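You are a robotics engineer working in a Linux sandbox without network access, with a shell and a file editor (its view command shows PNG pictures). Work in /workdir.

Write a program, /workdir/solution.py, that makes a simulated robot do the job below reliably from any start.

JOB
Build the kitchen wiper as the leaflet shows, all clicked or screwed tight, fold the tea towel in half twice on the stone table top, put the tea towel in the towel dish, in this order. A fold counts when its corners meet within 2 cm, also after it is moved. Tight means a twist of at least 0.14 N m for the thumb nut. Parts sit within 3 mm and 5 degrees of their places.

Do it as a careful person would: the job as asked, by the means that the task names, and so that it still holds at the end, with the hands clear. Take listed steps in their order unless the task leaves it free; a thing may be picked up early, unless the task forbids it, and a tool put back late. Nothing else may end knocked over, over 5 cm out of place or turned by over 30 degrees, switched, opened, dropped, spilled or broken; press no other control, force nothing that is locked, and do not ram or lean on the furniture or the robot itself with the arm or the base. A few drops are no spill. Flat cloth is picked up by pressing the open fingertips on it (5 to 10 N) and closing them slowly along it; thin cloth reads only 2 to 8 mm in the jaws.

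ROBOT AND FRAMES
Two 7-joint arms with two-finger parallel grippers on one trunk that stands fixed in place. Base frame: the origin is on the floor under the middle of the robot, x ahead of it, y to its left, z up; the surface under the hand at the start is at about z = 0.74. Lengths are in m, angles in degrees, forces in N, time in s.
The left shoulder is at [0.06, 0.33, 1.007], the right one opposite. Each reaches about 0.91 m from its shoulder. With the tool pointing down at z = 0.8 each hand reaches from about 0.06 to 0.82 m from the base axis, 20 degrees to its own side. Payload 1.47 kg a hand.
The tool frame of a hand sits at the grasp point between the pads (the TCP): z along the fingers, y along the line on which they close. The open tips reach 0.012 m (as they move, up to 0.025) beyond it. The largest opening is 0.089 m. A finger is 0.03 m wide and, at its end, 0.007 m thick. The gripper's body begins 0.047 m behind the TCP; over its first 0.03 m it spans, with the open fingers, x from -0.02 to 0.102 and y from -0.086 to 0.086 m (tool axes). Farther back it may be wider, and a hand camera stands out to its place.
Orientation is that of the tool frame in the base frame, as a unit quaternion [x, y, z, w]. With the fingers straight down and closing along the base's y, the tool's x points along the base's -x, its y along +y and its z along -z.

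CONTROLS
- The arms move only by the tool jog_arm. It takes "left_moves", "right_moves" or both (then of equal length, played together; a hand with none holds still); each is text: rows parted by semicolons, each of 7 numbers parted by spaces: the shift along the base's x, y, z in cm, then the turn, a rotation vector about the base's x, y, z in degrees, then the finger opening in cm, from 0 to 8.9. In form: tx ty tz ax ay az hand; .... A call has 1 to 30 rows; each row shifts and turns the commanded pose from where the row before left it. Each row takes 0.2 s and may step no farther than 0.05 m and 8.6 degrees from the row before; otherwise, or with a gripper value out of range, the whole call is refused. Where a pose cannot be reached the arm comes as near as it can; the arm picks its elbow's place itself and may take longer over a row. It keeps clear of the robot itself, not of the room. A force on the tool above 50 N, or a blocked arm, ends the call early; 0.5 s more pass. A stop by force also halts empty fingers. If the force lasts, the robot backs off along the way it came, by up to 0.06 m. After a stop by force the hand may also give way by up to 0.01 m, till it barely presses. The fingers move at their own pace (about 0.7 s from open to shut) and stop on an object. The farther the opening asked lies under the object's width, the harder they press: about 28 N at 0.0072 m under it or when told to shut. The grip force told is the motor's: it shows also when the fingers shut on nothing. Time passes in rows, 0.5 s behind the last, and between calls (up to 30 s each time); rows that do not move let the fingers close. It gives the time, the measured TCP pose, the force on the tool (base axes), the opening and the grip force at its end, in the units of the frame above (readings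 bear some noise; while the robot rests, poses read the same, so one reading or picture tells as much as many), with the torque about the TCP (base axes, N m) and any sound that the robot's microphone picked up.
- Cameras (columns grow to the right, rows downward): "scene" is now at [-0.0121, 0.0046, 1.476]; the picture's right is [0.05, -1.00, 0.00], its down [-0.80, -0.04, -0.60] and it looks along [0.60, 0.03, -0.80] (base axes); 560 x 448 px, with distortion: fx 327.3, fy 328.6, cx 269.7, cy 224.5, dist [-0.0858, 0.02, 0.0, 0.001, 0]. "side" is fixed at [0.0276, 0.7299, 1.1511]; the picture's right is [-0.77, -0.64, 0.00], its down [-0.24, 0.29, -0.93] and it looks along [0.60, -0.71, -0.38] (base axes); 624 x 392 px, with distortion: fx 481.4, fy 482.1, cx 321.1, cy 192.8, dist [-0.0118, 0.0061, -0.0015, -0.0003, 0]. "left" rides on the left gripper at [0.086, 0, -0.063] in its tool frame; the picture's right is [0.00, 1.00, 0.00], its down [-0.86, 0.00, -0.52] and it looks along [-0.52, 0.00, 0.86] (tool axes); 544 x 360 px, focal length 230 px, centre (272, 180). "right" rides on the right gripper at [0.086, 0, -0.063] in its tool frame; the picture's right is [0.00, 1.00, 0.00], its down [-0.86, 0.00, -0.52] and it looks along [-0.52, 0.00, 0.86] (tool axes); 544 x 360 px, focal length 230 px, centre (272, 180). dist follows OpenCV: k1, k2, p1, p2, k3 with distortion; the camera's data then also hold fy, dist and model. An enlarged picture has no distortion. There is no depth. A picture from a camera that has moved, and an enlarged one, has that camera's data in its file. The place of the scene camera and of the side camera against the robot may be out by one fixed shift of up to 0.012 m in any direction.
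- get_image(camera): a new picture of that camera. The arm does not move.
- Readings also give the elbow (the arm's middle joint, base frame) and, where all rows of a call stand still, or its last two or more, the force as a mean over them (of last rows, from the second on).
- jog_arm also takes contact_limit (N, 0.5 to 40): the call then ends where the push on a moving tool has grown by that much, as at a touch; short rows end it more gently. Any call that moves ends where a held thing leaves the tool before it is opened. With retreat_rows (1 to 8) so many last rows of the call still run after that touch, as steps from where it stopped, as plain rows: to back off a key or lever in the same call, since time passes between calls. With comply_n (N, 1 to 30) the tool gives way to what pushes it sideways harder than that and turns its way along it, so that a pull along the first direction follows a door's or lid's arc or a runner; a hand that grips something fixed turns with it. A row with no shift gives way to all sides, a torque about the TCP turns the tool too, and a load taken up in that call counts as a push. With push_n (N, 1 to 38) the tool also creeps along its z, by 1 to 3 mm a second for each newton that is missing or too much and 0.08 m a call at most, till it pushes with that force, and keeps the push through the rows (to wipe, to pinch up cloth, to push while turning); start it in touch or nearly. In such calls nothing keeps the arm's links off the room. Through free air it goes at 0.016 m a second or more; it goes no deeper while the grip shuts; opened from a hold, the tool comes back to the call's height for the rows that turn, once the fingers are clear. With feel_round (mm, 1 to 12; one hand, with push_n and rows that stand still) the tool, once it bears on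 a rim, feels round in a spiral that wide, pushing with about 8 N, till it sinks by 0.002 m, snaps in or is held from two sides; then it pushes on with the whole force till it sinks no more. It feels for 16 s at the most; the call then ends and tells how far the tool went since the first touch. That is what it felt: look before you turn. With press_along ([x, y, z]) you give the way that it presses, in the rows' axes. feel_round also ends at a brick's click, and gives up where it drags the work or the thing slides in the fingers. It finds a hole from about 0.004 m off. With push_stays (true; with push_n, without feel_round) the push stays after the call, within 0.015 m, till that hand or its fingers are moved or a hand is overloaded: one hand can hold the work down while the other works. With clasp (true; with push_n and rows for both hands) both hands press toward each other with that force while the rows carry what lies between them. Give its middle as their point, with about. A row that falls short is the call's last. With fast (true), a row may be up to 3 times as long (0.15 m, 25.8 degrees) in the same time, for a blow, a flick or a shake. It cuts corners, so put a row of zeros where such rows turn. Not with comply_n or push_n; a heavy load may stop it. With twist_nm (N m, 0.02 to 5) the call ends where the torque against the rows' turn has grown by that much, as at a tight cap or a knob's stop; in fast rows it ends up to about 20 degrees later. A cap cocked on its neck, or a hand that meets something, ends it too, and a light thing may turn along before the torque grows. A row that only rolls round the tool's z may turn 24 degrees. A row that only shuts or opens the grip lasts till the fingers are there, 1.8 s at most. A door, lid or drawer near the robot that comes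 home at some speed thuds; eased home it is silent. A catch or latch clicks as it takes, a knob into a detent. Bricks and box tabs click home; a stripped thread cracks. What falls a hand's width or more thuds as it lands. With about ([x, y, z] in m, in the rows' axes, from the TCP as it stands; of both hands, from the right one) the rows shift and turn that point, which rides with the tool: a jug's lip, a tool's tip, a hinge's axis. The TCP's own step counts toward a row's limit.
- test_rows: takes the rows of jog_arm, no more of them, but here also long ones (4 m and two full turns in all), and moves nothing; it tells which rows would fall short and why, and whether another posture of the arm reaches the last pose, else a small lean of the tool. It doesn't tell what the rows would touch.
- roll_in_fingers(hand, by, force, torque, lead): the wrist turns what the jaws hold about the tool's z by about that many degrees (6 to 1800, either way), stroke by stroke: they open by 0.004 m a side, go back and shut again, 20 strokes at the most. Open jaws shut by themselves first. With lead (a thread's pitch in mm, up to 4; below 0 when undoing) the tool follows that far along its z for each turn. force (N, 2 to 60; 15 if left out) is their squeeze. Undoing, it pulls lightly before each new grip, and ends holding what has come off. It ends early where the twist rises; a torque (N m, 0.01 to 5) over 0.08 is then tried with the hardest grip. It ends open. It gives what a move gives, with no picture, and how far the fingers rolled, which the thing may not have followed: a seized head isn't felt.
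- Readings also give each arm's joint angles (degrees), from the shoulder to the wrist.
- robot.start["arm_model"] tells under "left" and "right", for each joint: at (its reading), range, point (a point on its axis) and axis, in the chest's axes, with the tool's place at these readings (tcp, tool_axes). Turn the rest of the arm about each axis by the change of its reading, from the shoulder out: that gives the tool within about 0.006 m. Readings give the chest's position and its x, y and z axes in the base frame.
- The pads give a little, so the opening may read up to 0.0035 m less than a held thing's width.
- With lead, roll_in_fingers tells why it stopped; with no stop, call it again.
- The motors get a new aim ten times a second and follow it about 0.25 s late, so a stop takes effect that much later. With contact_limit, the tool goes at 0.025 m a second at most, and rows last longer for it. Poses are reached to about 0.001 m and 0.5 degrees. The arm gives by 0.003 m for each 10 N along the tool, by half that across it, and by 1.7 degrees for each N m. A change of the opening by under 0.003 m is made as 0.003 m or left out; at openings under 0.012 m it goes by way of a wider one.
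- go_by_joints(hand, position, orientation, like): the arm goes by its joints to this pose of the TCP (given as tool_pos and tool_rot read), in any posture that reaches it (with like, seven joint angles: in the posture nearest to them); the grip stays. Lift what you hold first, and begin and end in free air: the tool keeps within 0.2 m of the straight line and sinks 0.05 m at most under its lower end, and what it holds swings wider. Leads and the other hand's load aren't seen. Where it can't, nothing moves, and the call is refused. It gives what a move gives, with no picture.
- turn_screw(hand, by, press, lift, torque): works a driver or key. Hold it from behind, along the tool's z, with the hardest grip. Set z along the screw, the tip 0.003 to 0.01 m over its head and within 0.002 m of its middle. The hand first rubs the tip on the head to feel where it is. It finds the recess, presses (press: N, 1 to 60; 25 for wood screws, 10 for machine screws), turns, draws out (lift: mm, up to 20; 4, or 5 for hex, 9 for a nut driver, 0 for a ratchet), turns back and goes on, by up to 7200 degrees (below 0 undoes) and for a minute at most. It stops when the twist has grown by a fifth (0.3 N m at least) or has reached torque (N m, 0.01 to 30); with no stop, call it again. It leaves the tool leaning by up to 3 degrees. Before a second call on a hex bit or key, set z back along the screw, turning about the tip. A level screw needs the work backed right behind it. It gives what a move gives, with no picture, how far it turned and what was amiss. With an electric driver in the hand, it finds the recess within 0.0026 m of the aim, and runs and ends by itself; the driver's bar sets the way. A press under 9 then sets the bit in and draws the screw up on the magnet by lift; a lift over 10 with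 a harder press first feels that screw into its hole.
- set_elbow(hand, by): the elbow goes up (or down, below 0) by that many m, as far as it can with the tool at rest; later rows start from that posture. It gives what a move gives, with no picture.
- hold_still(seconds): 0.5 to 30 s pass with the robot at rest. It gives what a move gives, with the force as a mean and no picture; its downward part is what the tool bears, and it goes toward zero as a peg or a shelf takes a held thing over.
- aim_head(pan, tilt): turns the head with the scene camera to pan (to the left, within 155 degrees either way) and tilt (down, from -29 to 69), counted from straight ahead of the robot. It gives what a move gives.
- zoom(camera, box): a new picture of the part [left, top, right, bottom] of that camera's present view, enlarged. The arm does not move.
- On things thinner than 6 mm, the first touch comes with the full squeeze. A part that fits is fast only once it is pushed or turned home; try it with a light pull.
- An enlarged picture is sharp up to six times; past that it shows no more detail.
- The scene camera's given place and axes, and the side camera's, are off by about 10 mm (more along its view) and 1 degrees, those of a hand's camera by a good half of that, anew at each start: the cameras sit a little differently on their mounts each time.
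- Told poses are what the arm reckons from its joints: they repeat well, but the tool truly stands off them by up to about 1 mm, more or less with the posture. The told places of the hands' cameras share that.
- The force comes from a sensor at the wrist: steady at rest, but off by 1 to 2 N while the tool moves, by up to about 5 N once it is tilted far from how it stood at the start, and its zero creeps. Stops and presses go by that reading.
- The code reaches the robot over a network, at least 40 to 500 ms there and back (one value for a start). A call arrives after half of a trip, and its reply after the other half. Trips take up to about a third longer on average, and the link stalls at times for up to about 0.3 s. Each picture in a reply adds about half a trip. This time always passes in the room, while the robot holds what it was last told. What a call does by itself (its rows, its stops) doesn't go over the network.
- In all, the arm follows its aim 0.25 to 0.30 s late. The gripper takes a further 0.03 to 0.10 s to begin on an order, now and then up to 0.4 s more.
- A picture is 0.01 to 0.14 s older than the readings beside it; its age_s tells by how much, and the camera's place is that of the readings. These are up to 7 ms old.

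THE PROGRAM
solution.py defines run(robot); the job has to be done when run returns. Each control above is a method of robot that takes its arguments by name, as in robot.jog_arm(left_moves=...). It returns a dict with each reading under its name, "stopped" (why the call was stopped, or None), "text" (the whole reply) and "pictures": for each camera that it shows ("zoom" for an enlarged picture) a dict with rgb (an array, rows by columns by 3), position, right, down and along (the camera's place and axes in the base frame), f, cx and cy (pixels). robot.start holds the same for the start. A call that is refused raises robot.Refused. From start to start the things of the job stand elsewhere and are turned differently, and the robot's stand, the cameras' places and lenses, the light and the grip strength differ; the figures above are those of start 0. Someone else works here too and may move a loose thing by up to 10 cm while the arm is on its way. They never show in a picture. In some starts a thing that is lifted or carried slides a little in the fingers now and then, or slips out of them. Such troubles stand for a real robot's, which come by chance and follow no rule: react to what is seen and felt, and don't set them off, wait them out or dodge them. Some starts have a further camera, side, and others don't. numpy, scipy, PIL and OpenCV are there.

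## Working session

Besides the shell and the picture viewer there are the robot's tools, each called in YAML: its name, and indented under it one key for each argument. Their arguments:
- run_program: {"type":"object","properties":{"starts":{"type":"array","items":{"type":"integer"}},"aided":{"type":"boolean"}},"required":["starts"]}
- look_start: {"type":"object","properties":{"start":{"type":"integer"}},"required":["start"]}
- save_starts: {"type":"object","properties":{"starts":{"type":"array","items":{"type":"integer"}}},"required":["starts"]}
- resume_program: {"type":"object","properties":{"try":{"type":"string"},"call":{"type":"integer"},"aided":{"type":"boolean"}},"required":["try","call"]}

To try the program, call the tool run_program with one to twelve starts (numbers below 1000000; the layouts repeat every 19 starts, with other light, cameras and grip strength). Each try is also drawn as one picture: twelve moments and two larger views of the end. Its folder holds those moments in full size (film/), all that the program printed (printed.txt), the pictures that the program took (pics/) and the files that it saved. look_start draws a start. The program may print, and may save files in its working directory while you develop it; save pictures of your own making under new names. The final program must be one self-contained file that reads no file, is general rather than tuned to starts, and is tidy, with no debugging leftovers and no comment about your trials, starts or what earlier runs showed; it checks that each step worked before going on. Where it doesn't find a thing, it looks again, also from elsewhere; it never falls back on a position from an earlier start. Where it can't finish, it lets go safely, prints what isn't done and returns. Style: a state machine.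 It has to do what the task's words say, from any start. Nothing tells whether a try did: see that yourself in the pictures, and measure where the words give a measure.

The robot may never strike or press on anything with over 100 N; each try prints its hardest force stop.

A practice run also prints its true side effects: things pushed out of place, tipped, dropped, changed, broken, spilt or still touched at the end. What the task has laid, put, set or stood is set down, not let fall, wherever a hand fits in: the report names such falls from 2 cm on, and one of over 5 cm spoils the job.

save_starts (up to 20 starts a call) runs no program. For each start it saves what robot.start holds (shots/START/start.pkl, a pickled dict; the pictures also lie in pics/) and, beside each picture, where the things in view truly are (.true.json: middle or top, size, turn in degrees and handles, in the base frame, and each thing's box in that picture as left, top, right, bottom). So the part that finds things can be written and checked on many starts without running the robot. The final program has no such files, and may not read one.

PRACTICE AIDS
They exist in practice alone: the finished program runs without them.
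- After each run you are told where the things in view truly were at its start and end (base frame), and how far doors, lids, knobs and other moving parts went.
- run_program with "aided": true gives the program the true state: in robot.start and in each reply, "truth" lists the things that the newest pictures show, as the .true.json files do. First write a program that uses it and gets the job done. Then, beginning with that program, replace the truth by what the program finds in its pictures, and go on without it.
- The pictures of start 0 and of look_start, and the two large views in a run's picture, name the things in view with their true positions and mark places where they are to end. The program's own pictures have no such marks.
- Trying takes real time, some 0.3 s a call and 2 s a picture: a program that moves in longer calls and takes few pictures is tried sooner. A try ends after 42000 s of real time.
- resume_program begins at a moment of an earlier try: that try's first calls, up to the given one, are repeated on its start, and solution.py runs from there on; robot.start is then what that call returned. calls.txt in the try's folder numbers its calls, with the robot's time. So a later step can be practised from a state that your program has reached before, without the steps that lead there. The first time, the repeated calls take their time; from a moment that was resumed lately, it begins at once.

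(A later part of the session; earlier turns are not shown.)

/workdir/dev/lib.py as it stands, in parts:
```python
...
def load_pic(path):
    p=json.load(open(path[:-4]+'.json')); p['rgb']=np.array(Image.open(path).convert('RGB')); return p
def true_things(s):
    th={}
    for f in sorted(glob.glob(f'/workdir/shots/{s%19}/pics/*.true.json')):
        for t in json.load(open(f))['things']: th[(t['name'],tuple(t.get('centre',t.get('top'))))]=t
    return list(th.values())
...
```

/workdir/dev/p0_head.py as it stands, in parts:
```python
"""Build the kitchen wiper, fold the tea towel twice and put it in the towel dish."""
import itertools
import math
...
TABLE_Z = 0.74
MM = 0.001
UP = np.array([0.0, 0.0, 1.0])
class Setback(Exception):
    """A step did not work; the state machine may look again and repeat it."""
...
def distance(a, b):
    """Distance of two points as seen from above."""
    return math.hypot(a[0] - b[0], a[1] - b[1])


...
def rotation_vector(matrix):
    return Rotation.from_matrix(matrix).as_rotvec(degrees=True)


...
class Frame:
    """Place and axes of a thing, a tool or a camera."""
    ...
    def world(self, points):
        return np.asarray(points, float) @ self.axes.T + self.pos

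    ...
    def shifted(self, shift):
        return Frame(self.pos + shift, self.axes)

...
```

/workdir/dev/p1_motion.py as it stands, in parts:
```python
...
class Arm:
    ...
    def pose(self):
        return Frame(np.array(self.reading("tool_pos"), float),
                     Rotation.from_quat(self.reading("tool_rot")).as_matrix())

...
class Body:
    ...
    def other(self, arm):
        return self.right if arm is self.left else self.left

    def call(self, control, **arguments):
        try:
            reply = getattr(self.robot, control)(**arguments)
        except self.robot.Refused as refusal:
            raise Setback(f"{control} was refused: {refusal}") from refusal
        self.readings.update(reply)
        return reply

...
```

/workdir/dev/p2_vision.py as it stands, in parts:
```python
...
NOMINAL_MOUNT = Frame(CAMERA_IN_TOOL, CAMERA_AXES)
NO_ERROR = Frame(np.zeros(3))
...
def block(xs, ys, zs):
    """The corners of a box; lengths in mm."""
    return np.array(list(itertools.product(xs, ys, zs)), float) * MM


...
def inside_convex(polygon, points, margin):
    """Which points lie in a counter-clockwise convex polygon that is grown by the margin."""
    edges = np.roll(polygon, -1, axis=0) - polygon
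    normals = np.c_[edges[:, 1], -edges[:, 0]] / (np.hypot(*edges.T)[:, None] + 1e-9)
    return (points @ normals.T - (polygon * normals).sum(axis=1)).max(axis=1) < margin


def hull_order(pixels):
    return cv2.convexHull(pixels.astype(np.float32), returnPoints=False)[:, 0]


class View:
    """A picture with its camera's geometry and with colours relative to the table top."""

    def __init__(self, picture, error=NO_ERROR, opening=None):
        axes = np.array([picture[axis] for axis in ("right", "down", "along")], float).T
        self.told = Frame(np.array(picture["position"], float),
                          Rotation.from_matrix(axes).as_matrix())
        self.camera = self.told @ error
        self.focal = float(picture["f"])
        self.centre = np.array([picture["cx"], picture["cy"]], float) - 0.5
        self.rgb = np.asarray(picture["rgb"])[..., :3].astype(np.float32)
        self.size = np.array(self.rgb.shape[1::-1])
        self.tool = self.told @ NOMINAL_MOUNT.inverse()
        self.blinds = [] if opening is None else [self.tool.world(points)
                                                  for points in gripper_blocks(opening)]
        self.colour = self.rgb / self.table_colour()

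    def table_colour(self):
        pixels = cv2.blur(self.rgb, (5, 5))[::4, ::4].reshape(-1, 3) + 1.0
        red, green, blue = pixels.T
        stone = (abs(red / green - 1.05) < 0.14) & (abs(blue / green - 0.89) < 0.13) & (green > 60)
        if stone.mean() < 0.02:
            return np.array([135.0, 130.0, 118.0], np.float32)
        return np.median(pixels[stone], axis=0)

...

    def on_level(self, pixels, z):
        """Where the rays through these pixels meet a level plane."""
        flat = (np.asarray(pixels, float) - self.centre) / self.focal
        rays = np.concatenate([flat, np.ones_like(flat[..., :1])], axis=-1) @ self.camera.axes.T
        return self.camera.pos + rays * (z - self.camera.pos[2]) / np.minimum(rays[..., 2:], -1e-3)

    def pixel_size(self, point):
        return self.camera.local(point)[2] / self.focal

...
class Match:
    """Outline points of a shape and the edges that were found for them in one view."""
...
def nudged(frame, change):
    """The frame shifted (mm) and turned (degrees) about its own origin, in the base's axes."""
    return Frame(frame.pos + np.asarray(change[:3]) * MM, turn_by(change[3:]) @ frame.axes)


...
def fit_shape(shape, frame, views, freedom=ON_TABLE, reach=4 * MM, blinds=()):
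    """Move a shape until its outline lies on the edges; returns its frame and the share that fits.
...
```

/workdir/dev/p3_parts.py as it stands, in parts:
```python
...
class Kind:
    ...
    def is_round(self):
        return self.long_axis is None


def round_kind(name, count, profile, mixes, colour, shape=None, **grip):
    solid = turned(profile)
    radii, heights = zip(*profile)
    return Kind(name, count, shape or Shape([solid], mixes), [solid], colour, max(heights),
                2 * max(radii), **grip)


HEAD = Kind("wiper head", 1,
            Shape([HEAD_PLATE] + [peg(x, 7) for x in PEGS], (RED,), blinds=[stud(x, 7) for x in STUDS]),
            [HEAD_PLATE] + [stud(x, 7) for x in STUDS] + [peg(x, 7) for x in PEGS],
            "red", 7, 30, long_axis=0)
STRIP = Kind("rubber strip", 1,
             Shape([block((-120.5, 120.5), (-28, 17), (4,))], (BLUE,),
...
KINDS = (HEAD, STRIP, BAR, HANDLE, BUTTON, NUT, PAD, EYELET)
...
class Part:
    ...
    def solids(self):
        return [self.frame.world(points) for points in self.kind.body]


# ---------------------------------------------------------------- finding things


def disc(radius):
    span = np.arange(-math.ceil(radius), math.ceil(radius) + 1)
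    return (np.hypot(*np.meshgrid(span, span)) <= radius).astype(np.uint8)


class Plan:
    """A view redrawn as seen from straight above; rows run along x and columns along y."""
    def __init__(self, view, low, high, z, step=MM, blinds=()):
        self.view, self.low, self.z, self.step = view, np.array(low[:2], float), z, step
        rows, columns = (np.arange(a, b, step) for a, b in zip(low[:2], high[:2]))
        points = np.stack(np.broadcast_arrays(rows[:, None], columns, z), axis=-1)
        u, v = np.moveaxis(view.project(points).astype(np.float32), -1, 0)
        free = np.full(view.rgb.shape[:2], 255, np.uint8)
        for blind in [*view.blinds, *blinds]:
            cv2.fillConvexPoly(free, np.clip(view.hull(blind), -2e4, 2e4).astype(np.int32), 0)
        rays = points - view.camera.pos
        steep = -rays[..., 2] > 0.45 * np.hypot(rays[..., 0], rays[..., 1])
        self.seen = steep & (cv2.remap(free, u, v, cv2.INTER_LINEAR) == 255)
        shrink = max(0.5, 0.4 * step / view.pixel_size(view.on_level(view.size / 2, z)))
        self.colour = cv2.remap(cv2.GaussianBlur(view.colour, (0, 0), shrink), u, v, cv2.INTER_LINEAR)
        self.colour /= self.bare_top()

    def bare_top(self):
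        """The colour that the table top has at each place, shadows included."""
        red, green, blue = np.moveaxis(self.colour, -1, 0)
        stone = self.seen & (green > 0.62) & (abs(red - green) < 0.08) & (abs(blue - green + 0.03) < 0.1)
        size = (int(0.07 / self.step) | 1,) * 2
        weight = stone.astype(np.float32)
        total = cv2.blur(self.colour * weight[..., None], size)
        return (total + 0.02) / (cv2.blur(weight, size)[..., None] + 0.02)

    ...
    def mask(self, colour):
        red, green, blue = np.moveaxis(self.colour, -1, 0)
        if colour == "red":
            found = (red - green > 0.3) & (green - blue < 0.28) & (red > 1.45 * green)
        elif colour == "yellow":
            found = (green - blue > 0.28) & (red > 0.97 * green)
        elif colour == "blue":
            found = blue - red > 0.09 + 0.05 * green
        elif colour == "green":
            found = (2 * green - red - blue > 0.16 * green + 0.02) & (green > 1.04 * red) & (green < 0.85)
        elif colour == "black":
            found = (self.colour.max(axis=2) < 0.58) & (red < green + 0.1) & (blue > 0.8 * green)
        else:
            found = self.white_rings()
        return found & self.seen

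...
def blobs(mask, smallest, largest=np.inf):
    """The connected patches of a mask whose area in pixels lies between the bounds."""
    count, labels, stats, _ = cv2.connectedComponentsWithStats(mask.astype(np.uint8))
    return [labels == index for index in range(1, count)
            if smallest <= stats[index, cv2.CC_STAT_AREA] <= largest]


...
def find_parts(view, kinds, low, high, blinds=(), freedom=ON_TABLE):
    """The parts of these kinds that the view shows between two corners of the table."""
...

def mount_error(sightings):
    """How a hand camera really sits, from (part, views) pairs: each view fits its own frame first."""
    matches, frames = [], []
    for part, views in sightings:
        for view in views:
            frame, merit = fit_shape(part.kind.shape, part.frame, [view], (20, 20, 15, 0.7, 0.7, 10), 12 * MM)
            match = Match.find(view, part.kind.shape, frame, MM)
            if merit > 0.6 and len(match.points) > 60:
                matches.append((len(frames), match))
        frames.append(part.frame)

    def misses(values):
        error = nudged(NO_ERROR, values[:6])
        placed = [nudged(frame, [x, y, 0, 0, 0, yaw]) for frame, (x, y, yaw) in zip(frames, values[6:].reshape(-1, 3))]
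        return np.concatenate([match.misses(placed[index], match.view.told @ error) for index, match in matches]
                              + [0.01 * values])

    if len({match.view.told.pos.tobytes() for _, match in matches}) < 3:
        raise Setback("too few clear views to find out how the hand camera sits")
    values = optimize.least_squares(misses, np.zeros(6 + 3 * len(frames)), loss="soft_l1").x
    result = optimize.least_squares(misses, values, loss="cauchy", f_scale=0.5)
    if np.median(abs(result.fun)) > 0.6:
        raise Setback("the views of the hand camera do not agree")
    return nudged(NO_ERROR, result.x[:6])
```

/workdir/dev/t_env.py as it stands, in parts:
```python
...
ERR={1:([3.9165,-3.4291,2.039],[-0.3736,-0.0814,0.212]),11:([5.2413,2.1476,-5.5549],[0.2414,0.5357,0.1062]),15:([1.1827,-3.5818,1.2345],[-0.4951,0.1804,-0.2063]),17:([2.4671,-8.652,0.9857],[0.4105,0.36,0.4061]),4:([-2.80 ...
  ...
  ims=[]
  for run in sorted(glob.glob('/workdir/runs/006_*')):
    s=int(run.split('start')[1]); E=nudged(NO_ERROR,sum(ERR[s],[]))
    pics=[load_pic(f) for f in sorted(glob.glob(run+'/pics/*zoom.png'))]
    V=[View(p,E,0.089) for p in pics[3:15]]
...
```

```bash
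cd /workdir/dev; python3 - <<'E'
import re
s=open('p2_vision.py').read()
s=s.replace('''    def __init__(self, picture, error=NO_ERROR, opening=None):''','''    def __init__(self, picture, error=NO_ERROR, opening=None, white=None):''')
s=s.replace('''        self.colour = self.rgb / self.table_colour()
''','''        self.picture, self.opening = picture, opening
        self.white = self.table_colour() if white is None else white
        self.colour = self.rgb / self.white
''')
open('p2_vision.py','w').write(s)
s=open('p3_parts.py').read()
s=s.replace('''def mount_error(sightings):
    """How a hand camera really sits, from (part, views) pairs: each view fits its own frame first."""
    matches, frames = [], []
    for part, views in sightings:
        for view in views:
            frame, merit = fit_shape(part.kind.shape, part.frame, [view], (20, 20, 15, 0.7, 0.7, 10), 12 * MM)
            match = Match.find(view, part.kind.shape, frame, MM)
            if merit > 0.6 and len(match.points) > 60:
                matches.append((len(frames), match))
        frames.append(part.frame)

    def misses(values):
        error = nudged(NO_ERROR, values[:6])
        placed = [nudged(frame, [x, y, 0, 0, 0, yaw]) for frame, (x, y, yaw) in zip(frames, values[6:].reshape(-1, 3))]
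        return np.concatenate([match.misses(placed[index], match.view.told @ error) for index, match in matches]
                              + [0.01 * values])

    if len({match.view.told.pos.tobytes() for _, match in matches}) < 3:
        raise Setback("too few clear views to find out how the hand camera sits")
    values = optimize.least_squares(misses, np.zeros(6 + 3 * len(frames)), loss="soft_l1").x
''','''def mount_error(parts, views, measured=False):
    """How a hand camera really sits, so that all its views agree on where the parts lie.

    The parts' places are solved for as well, unless they have been measured before.
    """
    matches = []
    for (index, part), view in itertools.product(enumerate(parts), views):
        frame, merit = fit_shape(part.kind.shape, part.frame, [view], (20, 20, 15, 0.7, 0.7, 10), 12 * MM)
        match = Match.find(view, part.kind.shape, frame, MM)
        if merit > 0.6 and len(match.points) > 60:
            matches.append((index, match))

    def misses(values):
        error = nudged(NO_ERROR, values[:6])
        placed = [nudged(part.frame, [0, 0, 0, 0, 0, 0] if measured else [x, y, 0, 0, 0, yaw])
                  for part, (x, y, yaw) in zip(parts, values[6:].reshape(-1, 3))]
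        return np.concatenate([match.misses(placed[index], match.view.told @ error) for index, match in matches]
                              + [0.01 * values])

    if len({match.view.told.pos.tobytes() for _, match in matches}) < (2 if measured else 3):
        raise Setback("too few clear views to find out how the hand camera sits")
    values = optimize.least_squares(misses, np.zeros(6 + 3 * len(parts)), loss="soft_l1").x
''')
open('p3_parts.py','w').write(s)
E
cat > p4_bench.py <<'E'


# ---------------------------------------------------------------- the table and its other things

TABLE_LOW, TABLE_HIGH = np.array([0.18, -0.80]), np.array([1.0, 0.72])
PARTS_LOW = np.array([0.18, -0.42])
LEAFLET_WIDTH, LEAFLET_HEIGHT = 0.42, 0.30


class Eye:
    """A hand camera, with what is known of its mount and of its colours."""

    def __init__(self, arm):
        self.arm, self.error, self.white = arm, NO_ERROR, None
        picture = arm.body.robot.start["pictures"][arm.side]
        self.size = np.array(np.shape(picture["rgb"])[1::-1], float)
        self.focal = float(picture["f"])

    def take(self, box):
        reply = self.arm.body.call("zoom", camera=self.arm.side, box=[round(side) for side in box])
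        return View(reply["pictures"]["zoom"], self.error, self.arm.width, self.white)

    def look(self, points, margin=0.01):
        """An enlarged picture of the points and of a margin round them."""
        camera = self.arm.pose @ NOMINAL_MOUNT @ self.error
        offsets = block((-1, 1), (-1, 1), (0,)) / MM * margin
        local = camera.local((np.asarray(points)[:, None] + offsets).reshape(-1, 3))
        pixels = np.clip(self.size / 2 + self.focal * local[:, :2] / np.maximum(local[:, 2:], 0.01), 0, self.size)
        half = self.size / 2 * max(0.17, *np.ptp(pixels, axis=0) / self.size)
        middle = np.clip((pixels.min(axis=0) + pixels.max(axis=0)) / 2, half, self.size - half)
        return self.take([*(middle - half), *(middle + half)])

    def look_round(self):
        """Three enlarged pictures that cover what the open fingers leave free."""
        boxes = ((0, 0, 0.55, 0.7), (0.45, 0, 1, 0.7), (0.22, 0.33, 0.78, 1))
        return [self.take(np.tile(self.size, 2) * box) for box in boxes]

    def corrected(self, views):
        return [View(view.picture, self.error, view.opening, self.white) for view in views]


def raised_points(views):
    """Points in space, from the features that two views from different places share."""
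    sift, points = cv2.SIFT_create(contrastThreshold=0.02), []
    features = [sift.detectAndCompute(np.clip(view.colour[..., 1] * 140, 0, 255).astype(np.uint8), None)
                for view in views]
    for (a, (keys_a, codes_a)), (b, (keys_b, codes_b)) in itertools.combinations(zip(views, features), 2):
        base = b.camera.pos - a.camera.pos
        if np.linalg.norm(base) < 0.05 or min(len(keys_a), len(keys_b)) < 2:
            continue
        for best, second in cv2.BFMatcher().knnMatch(codes_a, codes_b, 2):
            if best.distance < 0.8 * second.distance:
                ray_a, ray_b = a.rays(keys_a[best.queryIdx].pt), b.rays(keys_b[best.trainIdx].pt)
                depths = np.linalg.lstsq(np.c_[ray_a, -ray_b], base, rcond=None)[0]
                if depths.min() > 0.1 and np.linalg.norm(depths[0] * ray_a - depths[1] * ray_b - base) < 3 * MM:
                    points.append(a.camera.pos + depths[0] * ray_a)
    return np.reshape(points, (-1, 3))


@dataclass
class Leaflet:
    """The leaning sheet. Its frame lies on its lower edge, with x pointing away from the robot."""

    foot: Frame
    slope: float
    half_width: float

    @classmethod
    def find(cls, views):
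        points = raised_points(views) - TABLE_Z * UP
        points = points[(points[:, 2] > 0.03) & (points[:, 2] < 0.4) & (abs(points[:, 0] - 0.8) < 0.4)]
        if len(points) < 30:
            raise Setback("the leaflet was not found")
        terms = np.c_[np.ones(len(points)), points[:, 1:]]
        plane = [np.median(points[:, 0]), 0, 0]
        for scale in (0.02, 0.004):
            plane = optimize.least_squares(lambda plane: terms @ plane - points[:, 0], plane,
                                           loss="cauchy", f_scale=scale).x
        foot = Frame.level([plane[0], 0, TABLE_Z], -math.degrees(math.atan(plane[1])))
        across = np.sort(foot.local(points[abs(terms @ plane - points[:, 0]) < 4 * MM])[:, 1])
        across = across[abs(across - np.median(across)) < 0.3]
        first, last = across[1], across[-2]
        half_width = max(LEAFLET_WIDTH - (last - first) / 2, (last - first) / 2 + 0.02)
        return cls(Frame(foot.world([0, (first + last) / 2, 0]), foot.axes), plane[2], half_width)

    def sheet(self, columns=2, rows=2):
        across, up = np.meshgrid(np.linspace(-self.half_width, self.half_width, columns),
                                 np.linspace(0, LEAFLET_HEIGHT, rows))
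        return self.foot.world(np.c_[self.slope * up.ravel(), across.ravel(), up.ravel()])

    def kept_away(self, pose, gap=0.16):
        """The pose, drawn back so far that the hand and its load can turn freely."""
        ahead, across, _ = self.foot.local(pose.pos)
        if abs(across) > self.half_width + gap or ahead < -gap:
            return pose
        return pose.shifted(-(ahead + gap) * self.foot.axes[:, 0])


def front_edge(views):
    """The x of the table's near edge, where all views show the floor giving way to the top."""
    step, steps, counts = 2 * MM, 0.0, 0.0
    for view in views:
        plan = Plan(view, (TABLE_LOW[0], -0.6), (0.56, 0.5), TABLE_Z, step)
        light = np.log(cv2.blur(plan.raw.sum(axis=2), (25, 1)) + 0.3)
        seen = cv2.erode(plan.seen.astype(np.uint8), np.ones((7, 25), np.uint8))[2:-2]
        steps = steps + (np.clip(light[4:] - light[:-4], -0.12, 0.12) * seen).sum(axis=1)
        counts = counts + seen.sum(axis=1)
    return TABLE_LOW[0] + step * (2 + int(np.argmax(steps / (counts + 200))))


def towel_mask(plan):
    """The green of the towel, together with the pale stripes in it."""
    green = cv2.morphologyEx(plan.mask("green").astype(np.uint8), cv2.MORPH_OPEN, disc(2 * MM / plan.step))
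    cloth = ndimage.binary_fill_holes(cv2.morphologyEx(green, cv2.MORPH_CLOSE, disc(0.012 / plan.step)))
    return np.any([np.zeros_like(cloth), *blobs(cloth, 0.001 / plan.step ** 2)], axis=0)


def carved(views, mask_of, levels, blinds, step=4 * MM):
    """The points at these heights that lie within a thing's outline in nearly all views."""
    points = []
    for level in levels:
        plans = [Plan(view, TABLE_LOW, TABLE_HIGH, TABLE_Z + level, step, blinds) for view in views]
        inside = np.sum([mask_of(plan) & plan.seen for plan in plans], axis=0)
        seen = np.sum([plan.seen for plan in plans], axis=0)
        solid = cv2.morphologyEx(((inside >= 2) & (inside >= 0.8 * seen)).astype(np.uint8), cv2.MORPH_OPEN, disc(1))
        patches = blobs(solid, 0.001 / step ** 2)
        if patches:
            points.append(plans[0].points(max(patches, key=np.sum)))
    return np.vstack([np.zeros((0, 3)), *points])


def dish_mask(plan):
    dark = cv2.morphologyEx((plan.mask("black") & ~towel_mask(plan)).astype(np.uint8), cv2.MORPH_OPEN, disc(2))
    return ndimage.binary_fill_holes(cv2.morphologyEx(dark, cv2.MORPH_CLOSE, disc(0.02 / plan.step)))


def merged(sightings):
    """The parts that several views agree on, each where its closest views put it."""
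    groups = []
    for part, pixel in sorted(sightings, key=lambda sighting: sighting[1] / sighting[0].merit ** 4):
        for group in groups:
            if group[0].kind is part.kind and distance(group[0].middle, part.middle) < 0.012:
                group.append(part)
                break
        else:
            groups.append([part])
    groups.sort(key=lambda group: (group[0].kind.is_round, -sum(part.merit - 0.65 for part in group)))
    parts = []
    for group in groups:
        part = group[0]
        wanted = sum(other.kind is part.kind for other in parts) < part.kind.count
        if wanted and max(other.merit for other in group) > 0.8 and not any(other.covers(part.middle) for other in parts):
            parts.append(part)
    return parts


def gap_to_boxes(points, boxes):
    """The least distance of the points from boxes that are given by their corners."""
    return min(np.linalg.norm(np.maximum(np.maximum(box.min(axis=0) - points, points - box.max(axis=0)), 0),
                              axis=1).min(initial=1.0) for box in boxes)


class Bench:
    """What is known of the things on the table."""

    def __init__(self):
        self.parts = []
        self.work = None
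        self.leaflet = None
        self.front = None
        self.towel = self.dish = np.zeros((0, 3))

    @property
    def things(self):
        return self.parts + ([self.work] if self.work else [])

    @property
    def blinds(self):
        return [self.leaflet.sheet()]

    def fixed_obstacles(self):
        return np.vstack([self.towel, self.dish, self.leaflet.sheet(60, 45)])

    def obstacles(self, *ignored):
        """Points on the tops of everything that stands on the table."""
        return np.vstack([self.fixed_obstacles()] + [part.tops for part in self.things if part not in ignored])
E
python3 - <<'E'
s=open('/workdir/dev/p2_vision.py').read()
s=s.replace('''    def on_level(self, pixels, z):
        """Where the rays through these pixels meet a level plane."""
        flat = (np.asarray(pixels, float) - self.centre) / self.focal
        rays = np.concatenate([flat, np.ones_like(flat[..., :1])], axis=-1) @ self.camera.axes.T
''','''    def rays(self, pixels):
        flat = (np.asarray(pixels, float) - self.centre) / self.focal
        return np.concatenate([flat, np.ones_like(flat[..., :1])], axis=-1) @ self.camera.axes.T

    def on_level(self, pixels, z):
        """Where the rays through these pixels meet a level plane."""
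        rays = self.rays(pixels)
''')
open('/workdir/dev/p2_vision.py','w').write(s)
s=open('/workdir/dev/p3_parts.py').read()
s=s.replace('''        self.colour = cv2.remap(cv2.GaussianBlur(view.colour, (0, 0), shrink), u, v, cv2.INTER_LINEAR)
        self.colour /= self.bare_top()
''','''        self.raw = cv2.remap(cv2.GaussianBlur(view.colour, (0, 0), shrink), u, v, cv2.INTER_LINEAR)
        self.colour = self.raw / self.bare_top()
''')
s=s.replace('''        red, green, blue = np.moveaxis(self.colour, -1, 0)
        stone = self.seen''','''        red, green, blue = np.moveaxis(self.raw, -1, 0)
        stone = self.seen''')
s=s.replace("total = cv2.blur(self.colour * weight","total = cv2.blur(self.raw * weight")
s=s.replace('''        return self.long_axis is None
''','''        return self.long_axis is None

    @functools.cached_property
    def tops(self):
        """Points that cover the top of each of its solids."""
        points = []
        for solid in self.body:
            outline = solid[hull_order(solid[:, :2] / MM), :2]
            grid = np.stack(np.meshgrid(*(np.linspace(low, high, math.ceil((high - low) / 0.003) + 1)
                                          for low, high in zip(outline.min(axis=0), outline.max(axis=0)))), axis=-1)
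            grid = np.vstack([outline, grid.reshape(-1, 2)])
            grid = grid[inside_convex(outline / MM, grid / MM, 0.1)]
            points.append(np.c_[grid, np.full(len(grid), solid[:, 2].max())])
        return np.vstack(points)
''')
s=s.replace('''        return [self.frame.world(points) for points in self.kind.body]
''','''        return [self.frame.world(points) for points in self.kind.body]

    @property
    def tops(self):
        return self.frame.world(self.kind.tops)

    def covers(self, point):
        return np.hypot(*(self.tops - point)[:, :2].T).min() < 4 * MM
''')
open('/workdir/dev/p3_parts.py','w').write(s)
s=open('/workdir/dev/p0_head.py').read()
s=s.replace("import itertools","import functools\nimport itertools")
open('/workdir/dev/p0_head.py','w').write(s)
E
cat > t_b.py <<'E'
from lib import *
import time
from t_env import ERR
ims=[]
for run in sorted(glob.glob('/workdir/runs/006_*')):
    s=int(run.split('start')[1]); E=nudged(NO_ERROR,sum(ERR[s],[]))
    pics=[load_pic(f) for f in sorted(glob.glob(run+'/pics/*zoom.png'))]
    def views(ps,E):
        w=np.median([View(p).white for p in ps],axis=0)
        print('  whites',np.array([View(p).white[1] for p in ps]).round(0))
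        return [View(p,E,0.089,w) for p in ps]
    L=views(pics[3:15],E); R=views(pics[:3]+pics[15:],NO_ERROR)
    t0=time.time(); lf=Leaflet.find(L); t1=time.time()
    fe=front_edge(L); t2=time.time()
    B=[lf.sheet()]
    P=merged([(p,v.pixel_size(p.middle)) for v in L for p in find_parts(v,KINDS,PARTS_LOW,TABLE_HIGH,B)]); t3=time.time()
    try: ER=mount_error([p for p in P if not p.kind.is_round],R,True); print('  ER',ER.pos*1000,rotation_vector(ER.axes))
    except Setback as e: print(e); ER=NO_ERROR
    R=[View(v.picture,ER,0.089,v.white) for v in R]; t4=time.time()
    tw=carved(L+R,towel_mask,(0.005,0.02,0.035,0.05),B); di=carved(R,dish_mask,(0.02,0.05),B); t5=time.time()
    tt=[t for t in true_things(s) if 'stone' in t['name']][0]['top']
    print(s,'leaflet',lf.foot.pos,round(lf.foot.yaw,1),round(lf.half_width,3),'front',round(fe,3),round(tt[0]-0.35,3),len(P),np.diff([t0,t1,t2,t3,t4,t5]).round(1))
    im=np.zeros((420,760,3),np.uint8)
    def dot(p,c):
        for q in p: cv2.circle(im,(int((0.72-q[1])/0.002),int((1.0-q[0])/0.002)),1,c(q) if callable(c) else c,-1)
    dot(tw,lambda q:(0,int(80+3000*(q[2]-0.74)),0)); dot(di,lambda q:(0,0,int(80+3000*(q[2]-0.74)))); dot(lf.sheet(60,10),(255,255,255))
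    for p in P: dot(p.tops,(255,80,0))
    dot([t['centre'] for t in true_things(s) if 'centre' in t],(255,255,0))
    ims.append(im)
sheet(ims,2)
E
python3 t_b.py
```

```text
  whites [130. 122. 139. 130. 127. 132. 131. 140. 129. 133. 119. 143.]
  whites [131. 121. 132. 128. 146. 142.]
  ER [6.5771 2.5783 1.3496] [ 0.2473 -0.2839  0.1447]
1 leaflet [0.8264 0.1771 0.74  ] 7.9 0.25 front 0.43 0.44 13 [ 0.7  0.1 11.3  0.3  0.7]
  whites [129. 129. 122. 139. 141. 112. 127. 131. 134. 126. 120. 122.]
  whites [141. 132. 147. 133. 137. 135.]
  ER [ 2.0632 -3.658   5.3329] [-0.3713  0.8886  0.0153]
11 leaflet [0.7129 0.2015 0.74  ] -2.0 0.231 front 0.23 0.24 13 [0.4 0.1 9.6 0.3 0.6]
  whites [131. 113. 117. 127. 133. 113. 113. 113. 120. 121. 110. 117.]
  whites [125. 120. 121. 120. 117. 125.]
  ER [7.6894 9.0806 2.4938] [ 0.1247 -0.7253  0.0359]
15 leaflet [0.7592 0.2545 0.74  ] 1.7 0.239 front 0.282 0.29 13 [ 0.5  0.1 10.9  0.3  0.7]
  whites [129. 117. 130. 125. 135. 131. 121. 125. 128. 134. 125. 133.]
  whites [123. 117. 125. 131. 140. 138.]
the views of the hand camera do not agree
17 leaflet [0.8641 0.2517 0.74  ] -3.1 0.236 front 0.38 0.39 13 [ 0.3  0.1 11.2  0.3  0.6]
  whites [139. 135. 141. 133. 137. 134. 137. 159. 148. 142. 135. 139.]
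  whites [140. 144. 151. 161. 151. 149.]
  ER [ 4.6341 -0.3169 17.0918] [ 0.8294 -0.6927 -0.2376]
4 leaflet [0.8463 0.2687 0.74  ] 2.8 0.276 front 0.382 0.39 13 [ 0.3  0.1 10.9  0.3  0.7]
  whites [123. 117. 114. 119. 130. 124. 115. 134. 121. 118. 106. 115.]
  whites [139. 123. 130. 130. 125. 126.]
  ER [ 1.0344 -3.1158 -3.6448] [-0.2212 -0.3528 -0.3189]
7 leaflet [0.7947 0.1491 0.74  ] -3.1 0.293 front 0.33 0.34 13 [ 0.4  0.1 10.2  0.5  0.7]
```

View /workdir/pics/m.png

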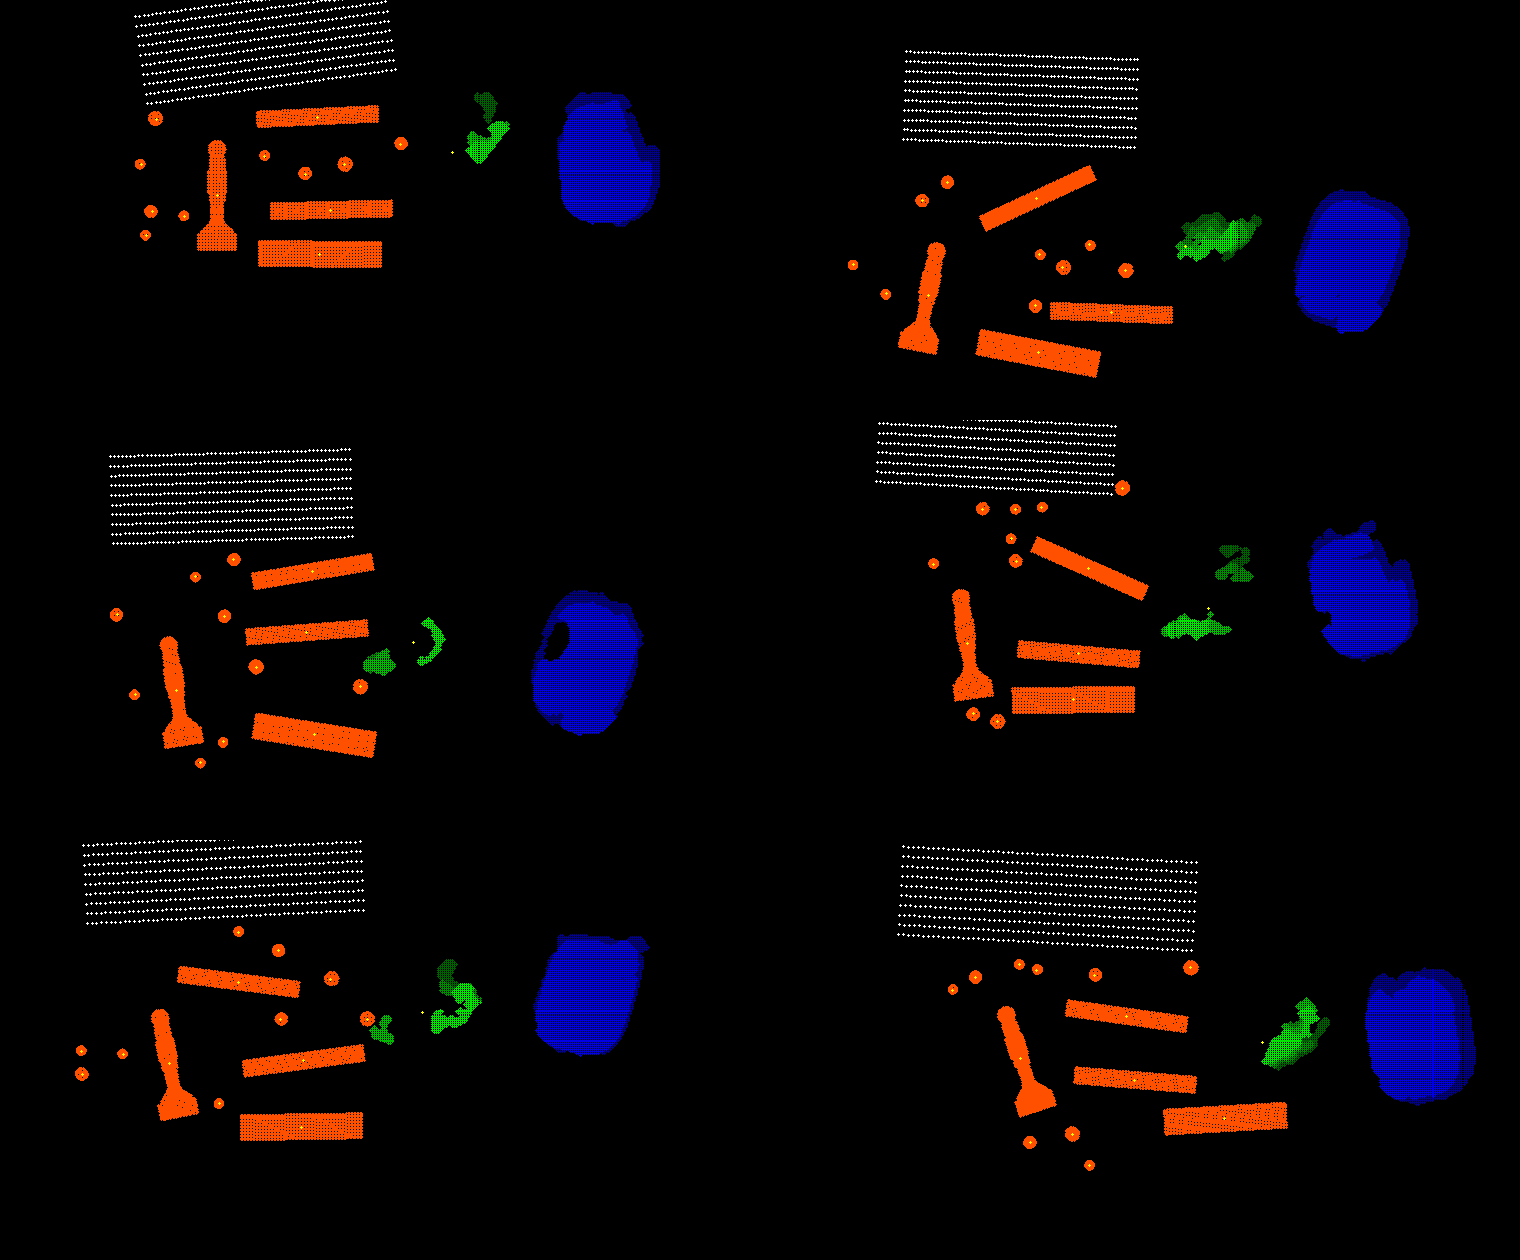

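```bash
cd /workdir/dev; cat > t_c.py <<'E'
from lib import *
ims=[]
fs=[sorted(glob.glob(f'/workdir/runs/007_start{s}/pics/*zoom.png'))[1] for s in (16,4,18)]+[sorted(glob.glob(f'/workdir/runs/006_start{s}/pics/*zoom.png'))[15] for s in (15,)]
for f in fs:
    v=View(load_pic(f),NO_ERROR,0.089); s=int(f.split('start')[1].split('/')[0]); c=np.array([t for t in true_things(s) if t['name']=='tea towel'][0]['centre'])
    p=Plan(v,c-0.2,c+0.2,0.745,MM)
    r,g,b=np.moveaxis(cv2.GaussianBlur(p.colour,(0,0),1.2),-1,0)
    ims+=[np.clip(p.colour*160,0,255).astype(np.uint8)]
    for m in (128+600*(g-r)/(g+0.1),128+600*(g-b)/(g+0.1),200*g):
        ims.append(cv2.applyColorMap(np.clip(m,0,255).astype(np.uint8),cv2.COLORMAP_JET)[...,::-1])
sheet(ims,4,scale=0.85)
E
python3 t_c.py
```

```text
(no output)
```

View /workdir/pics/m.png

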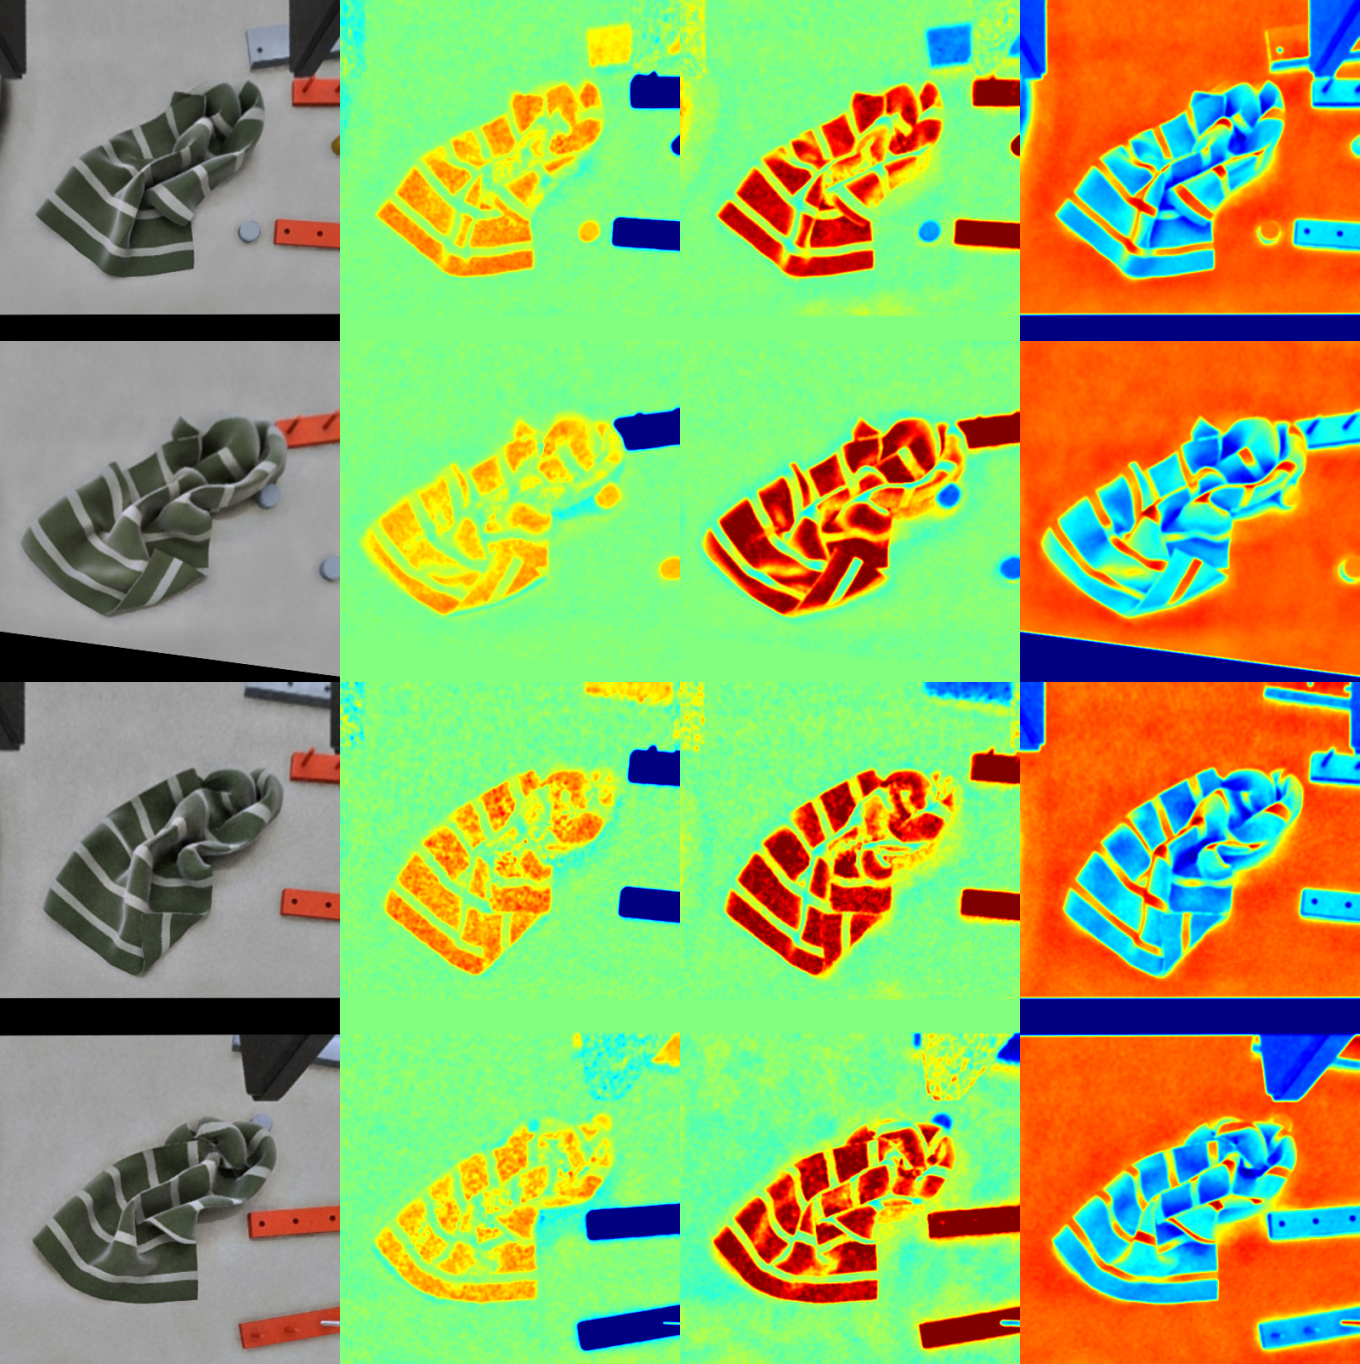

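```bash
cd /workdir/dev; python3 - <<'E'
s=open('p3_parts.py').read()
s=s.replace("found = (2 * green - red - blue > 0.16 * green + 0.02) & (green > 1.04 * red) & (green < 0.85)",
 "found = (green - red > 0.055 * (green + 0.1)) & (green - blue > 0.11 * (green + 0.1)) & (green < 0.8)\n        elif colour == \"dull\":\n            found = (green < 0.68) & (red < green + 0.06)")
open('p3_parts.py','w').write(s)
s=open('p4_bench.py').read()
s=s.replace('''    cloth = ndimage.binary_fill_holes(cv2.morphologyEx(green, cv2.MORPH_CLOSE, disc(0.012 / plan.step)))
    return np.any([np.zeros_like(cloth), *blobs(cloth, 0.001 / plan.step ** 2)], axis=0)''','''    green = np.any([np.zeros_like(green), *blobs(green, 0.00012 / plan.step ** 2)], axis=0)
    dull = plan.mask("dull") & (ndimage.distance_transform_edt(~green) < 0.025 / plan.step)
    cloth = cv2.morphologyEx((dull | green).astype(np.uint8), cv2.MORPH_CLOSE, disc(0.009 / plan.step))
    return np.any([np.zeros_like(dull), *blobs(ndimage.binary_fill_holes(cloth), 0.001 / plan.step ** 2)], axis=0)''')
s=s.replace("return TABLE_LOW[0] + step * (2 + int(np.argmax(steps / (counts + 200))))","return TABLE_LOW[0] + step * (2 + int(np.argmax(steps / (counts + 200)))) + 0.01")
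open('p4_bench.py','w').write(s)
E
sed -i 's/P=merged(\[(p,v.pixel_size(p.middle)) for v in L for p in find_parts(v,KINDS/P=merged([(p,v.pixel_size(p.middle)) for v in L[2:7] for p in find_parts(v,KINDS[:4]/' t_b.py; sed -i '/whites/d; s/sheet(ims,2)/sheet(ims,3,scale=0.6)/' t_b.py; python3 t_b.py
```

```text
  ER [6.5771 2.5783 1.3496] [ 0.2473 -0.2839  0.1447]
1 leaflet [0.8264 0.1771 0.74  ] 7.9 0.25 front 0.44 0.44 4 [0.7 0.1 2.5 0.3 0.9]
  ER [ 4.6709 -4.4847  5.5161] [-0.4562  0.6949 -0.0402]
11 leaflet [0.7129 0.2015 0.74  ] -2.0 0.231 front 0.24 0.24 3 [0.5 0.1 1.3 0.3 0.8]
  ER [7.6894 9.0806 2.4938] [ 0.1247 -0.7253  0.0359]
15 leaflet [0.7592 0.2545 0.74  ] 1.7 0.239 front 0.292 0.29 4 [0.5 0.1 2.  0.3 0.8]
the views of the hand camera do not agree
17 leaflet [0.8641 0.2517 0.74  ] -3.1 0.236 front 0.39 0.39 4 [0.3 0.1 2.4 0.3 0.8]
  ER [ 2.8799  0.2075 15.1529] [ 0.858  -0.4594 -0.2014]
4 leaflet [0.8463 0.2687 0.74  ] 2.8 0.276 front 0.392 0.39 4 [0.3 0.1 2.2 0.3 0.8]
  ER [ 1.0344 -3.1159 -3.6448] [-0.2212 -0.3528 -0.3189]
7 leaflet [0.7947 0.1491 0.74  ] -3.1 0.293 front 0.34 0.34 4 [0.4 0.1 1.7 0.6 0.8]
```

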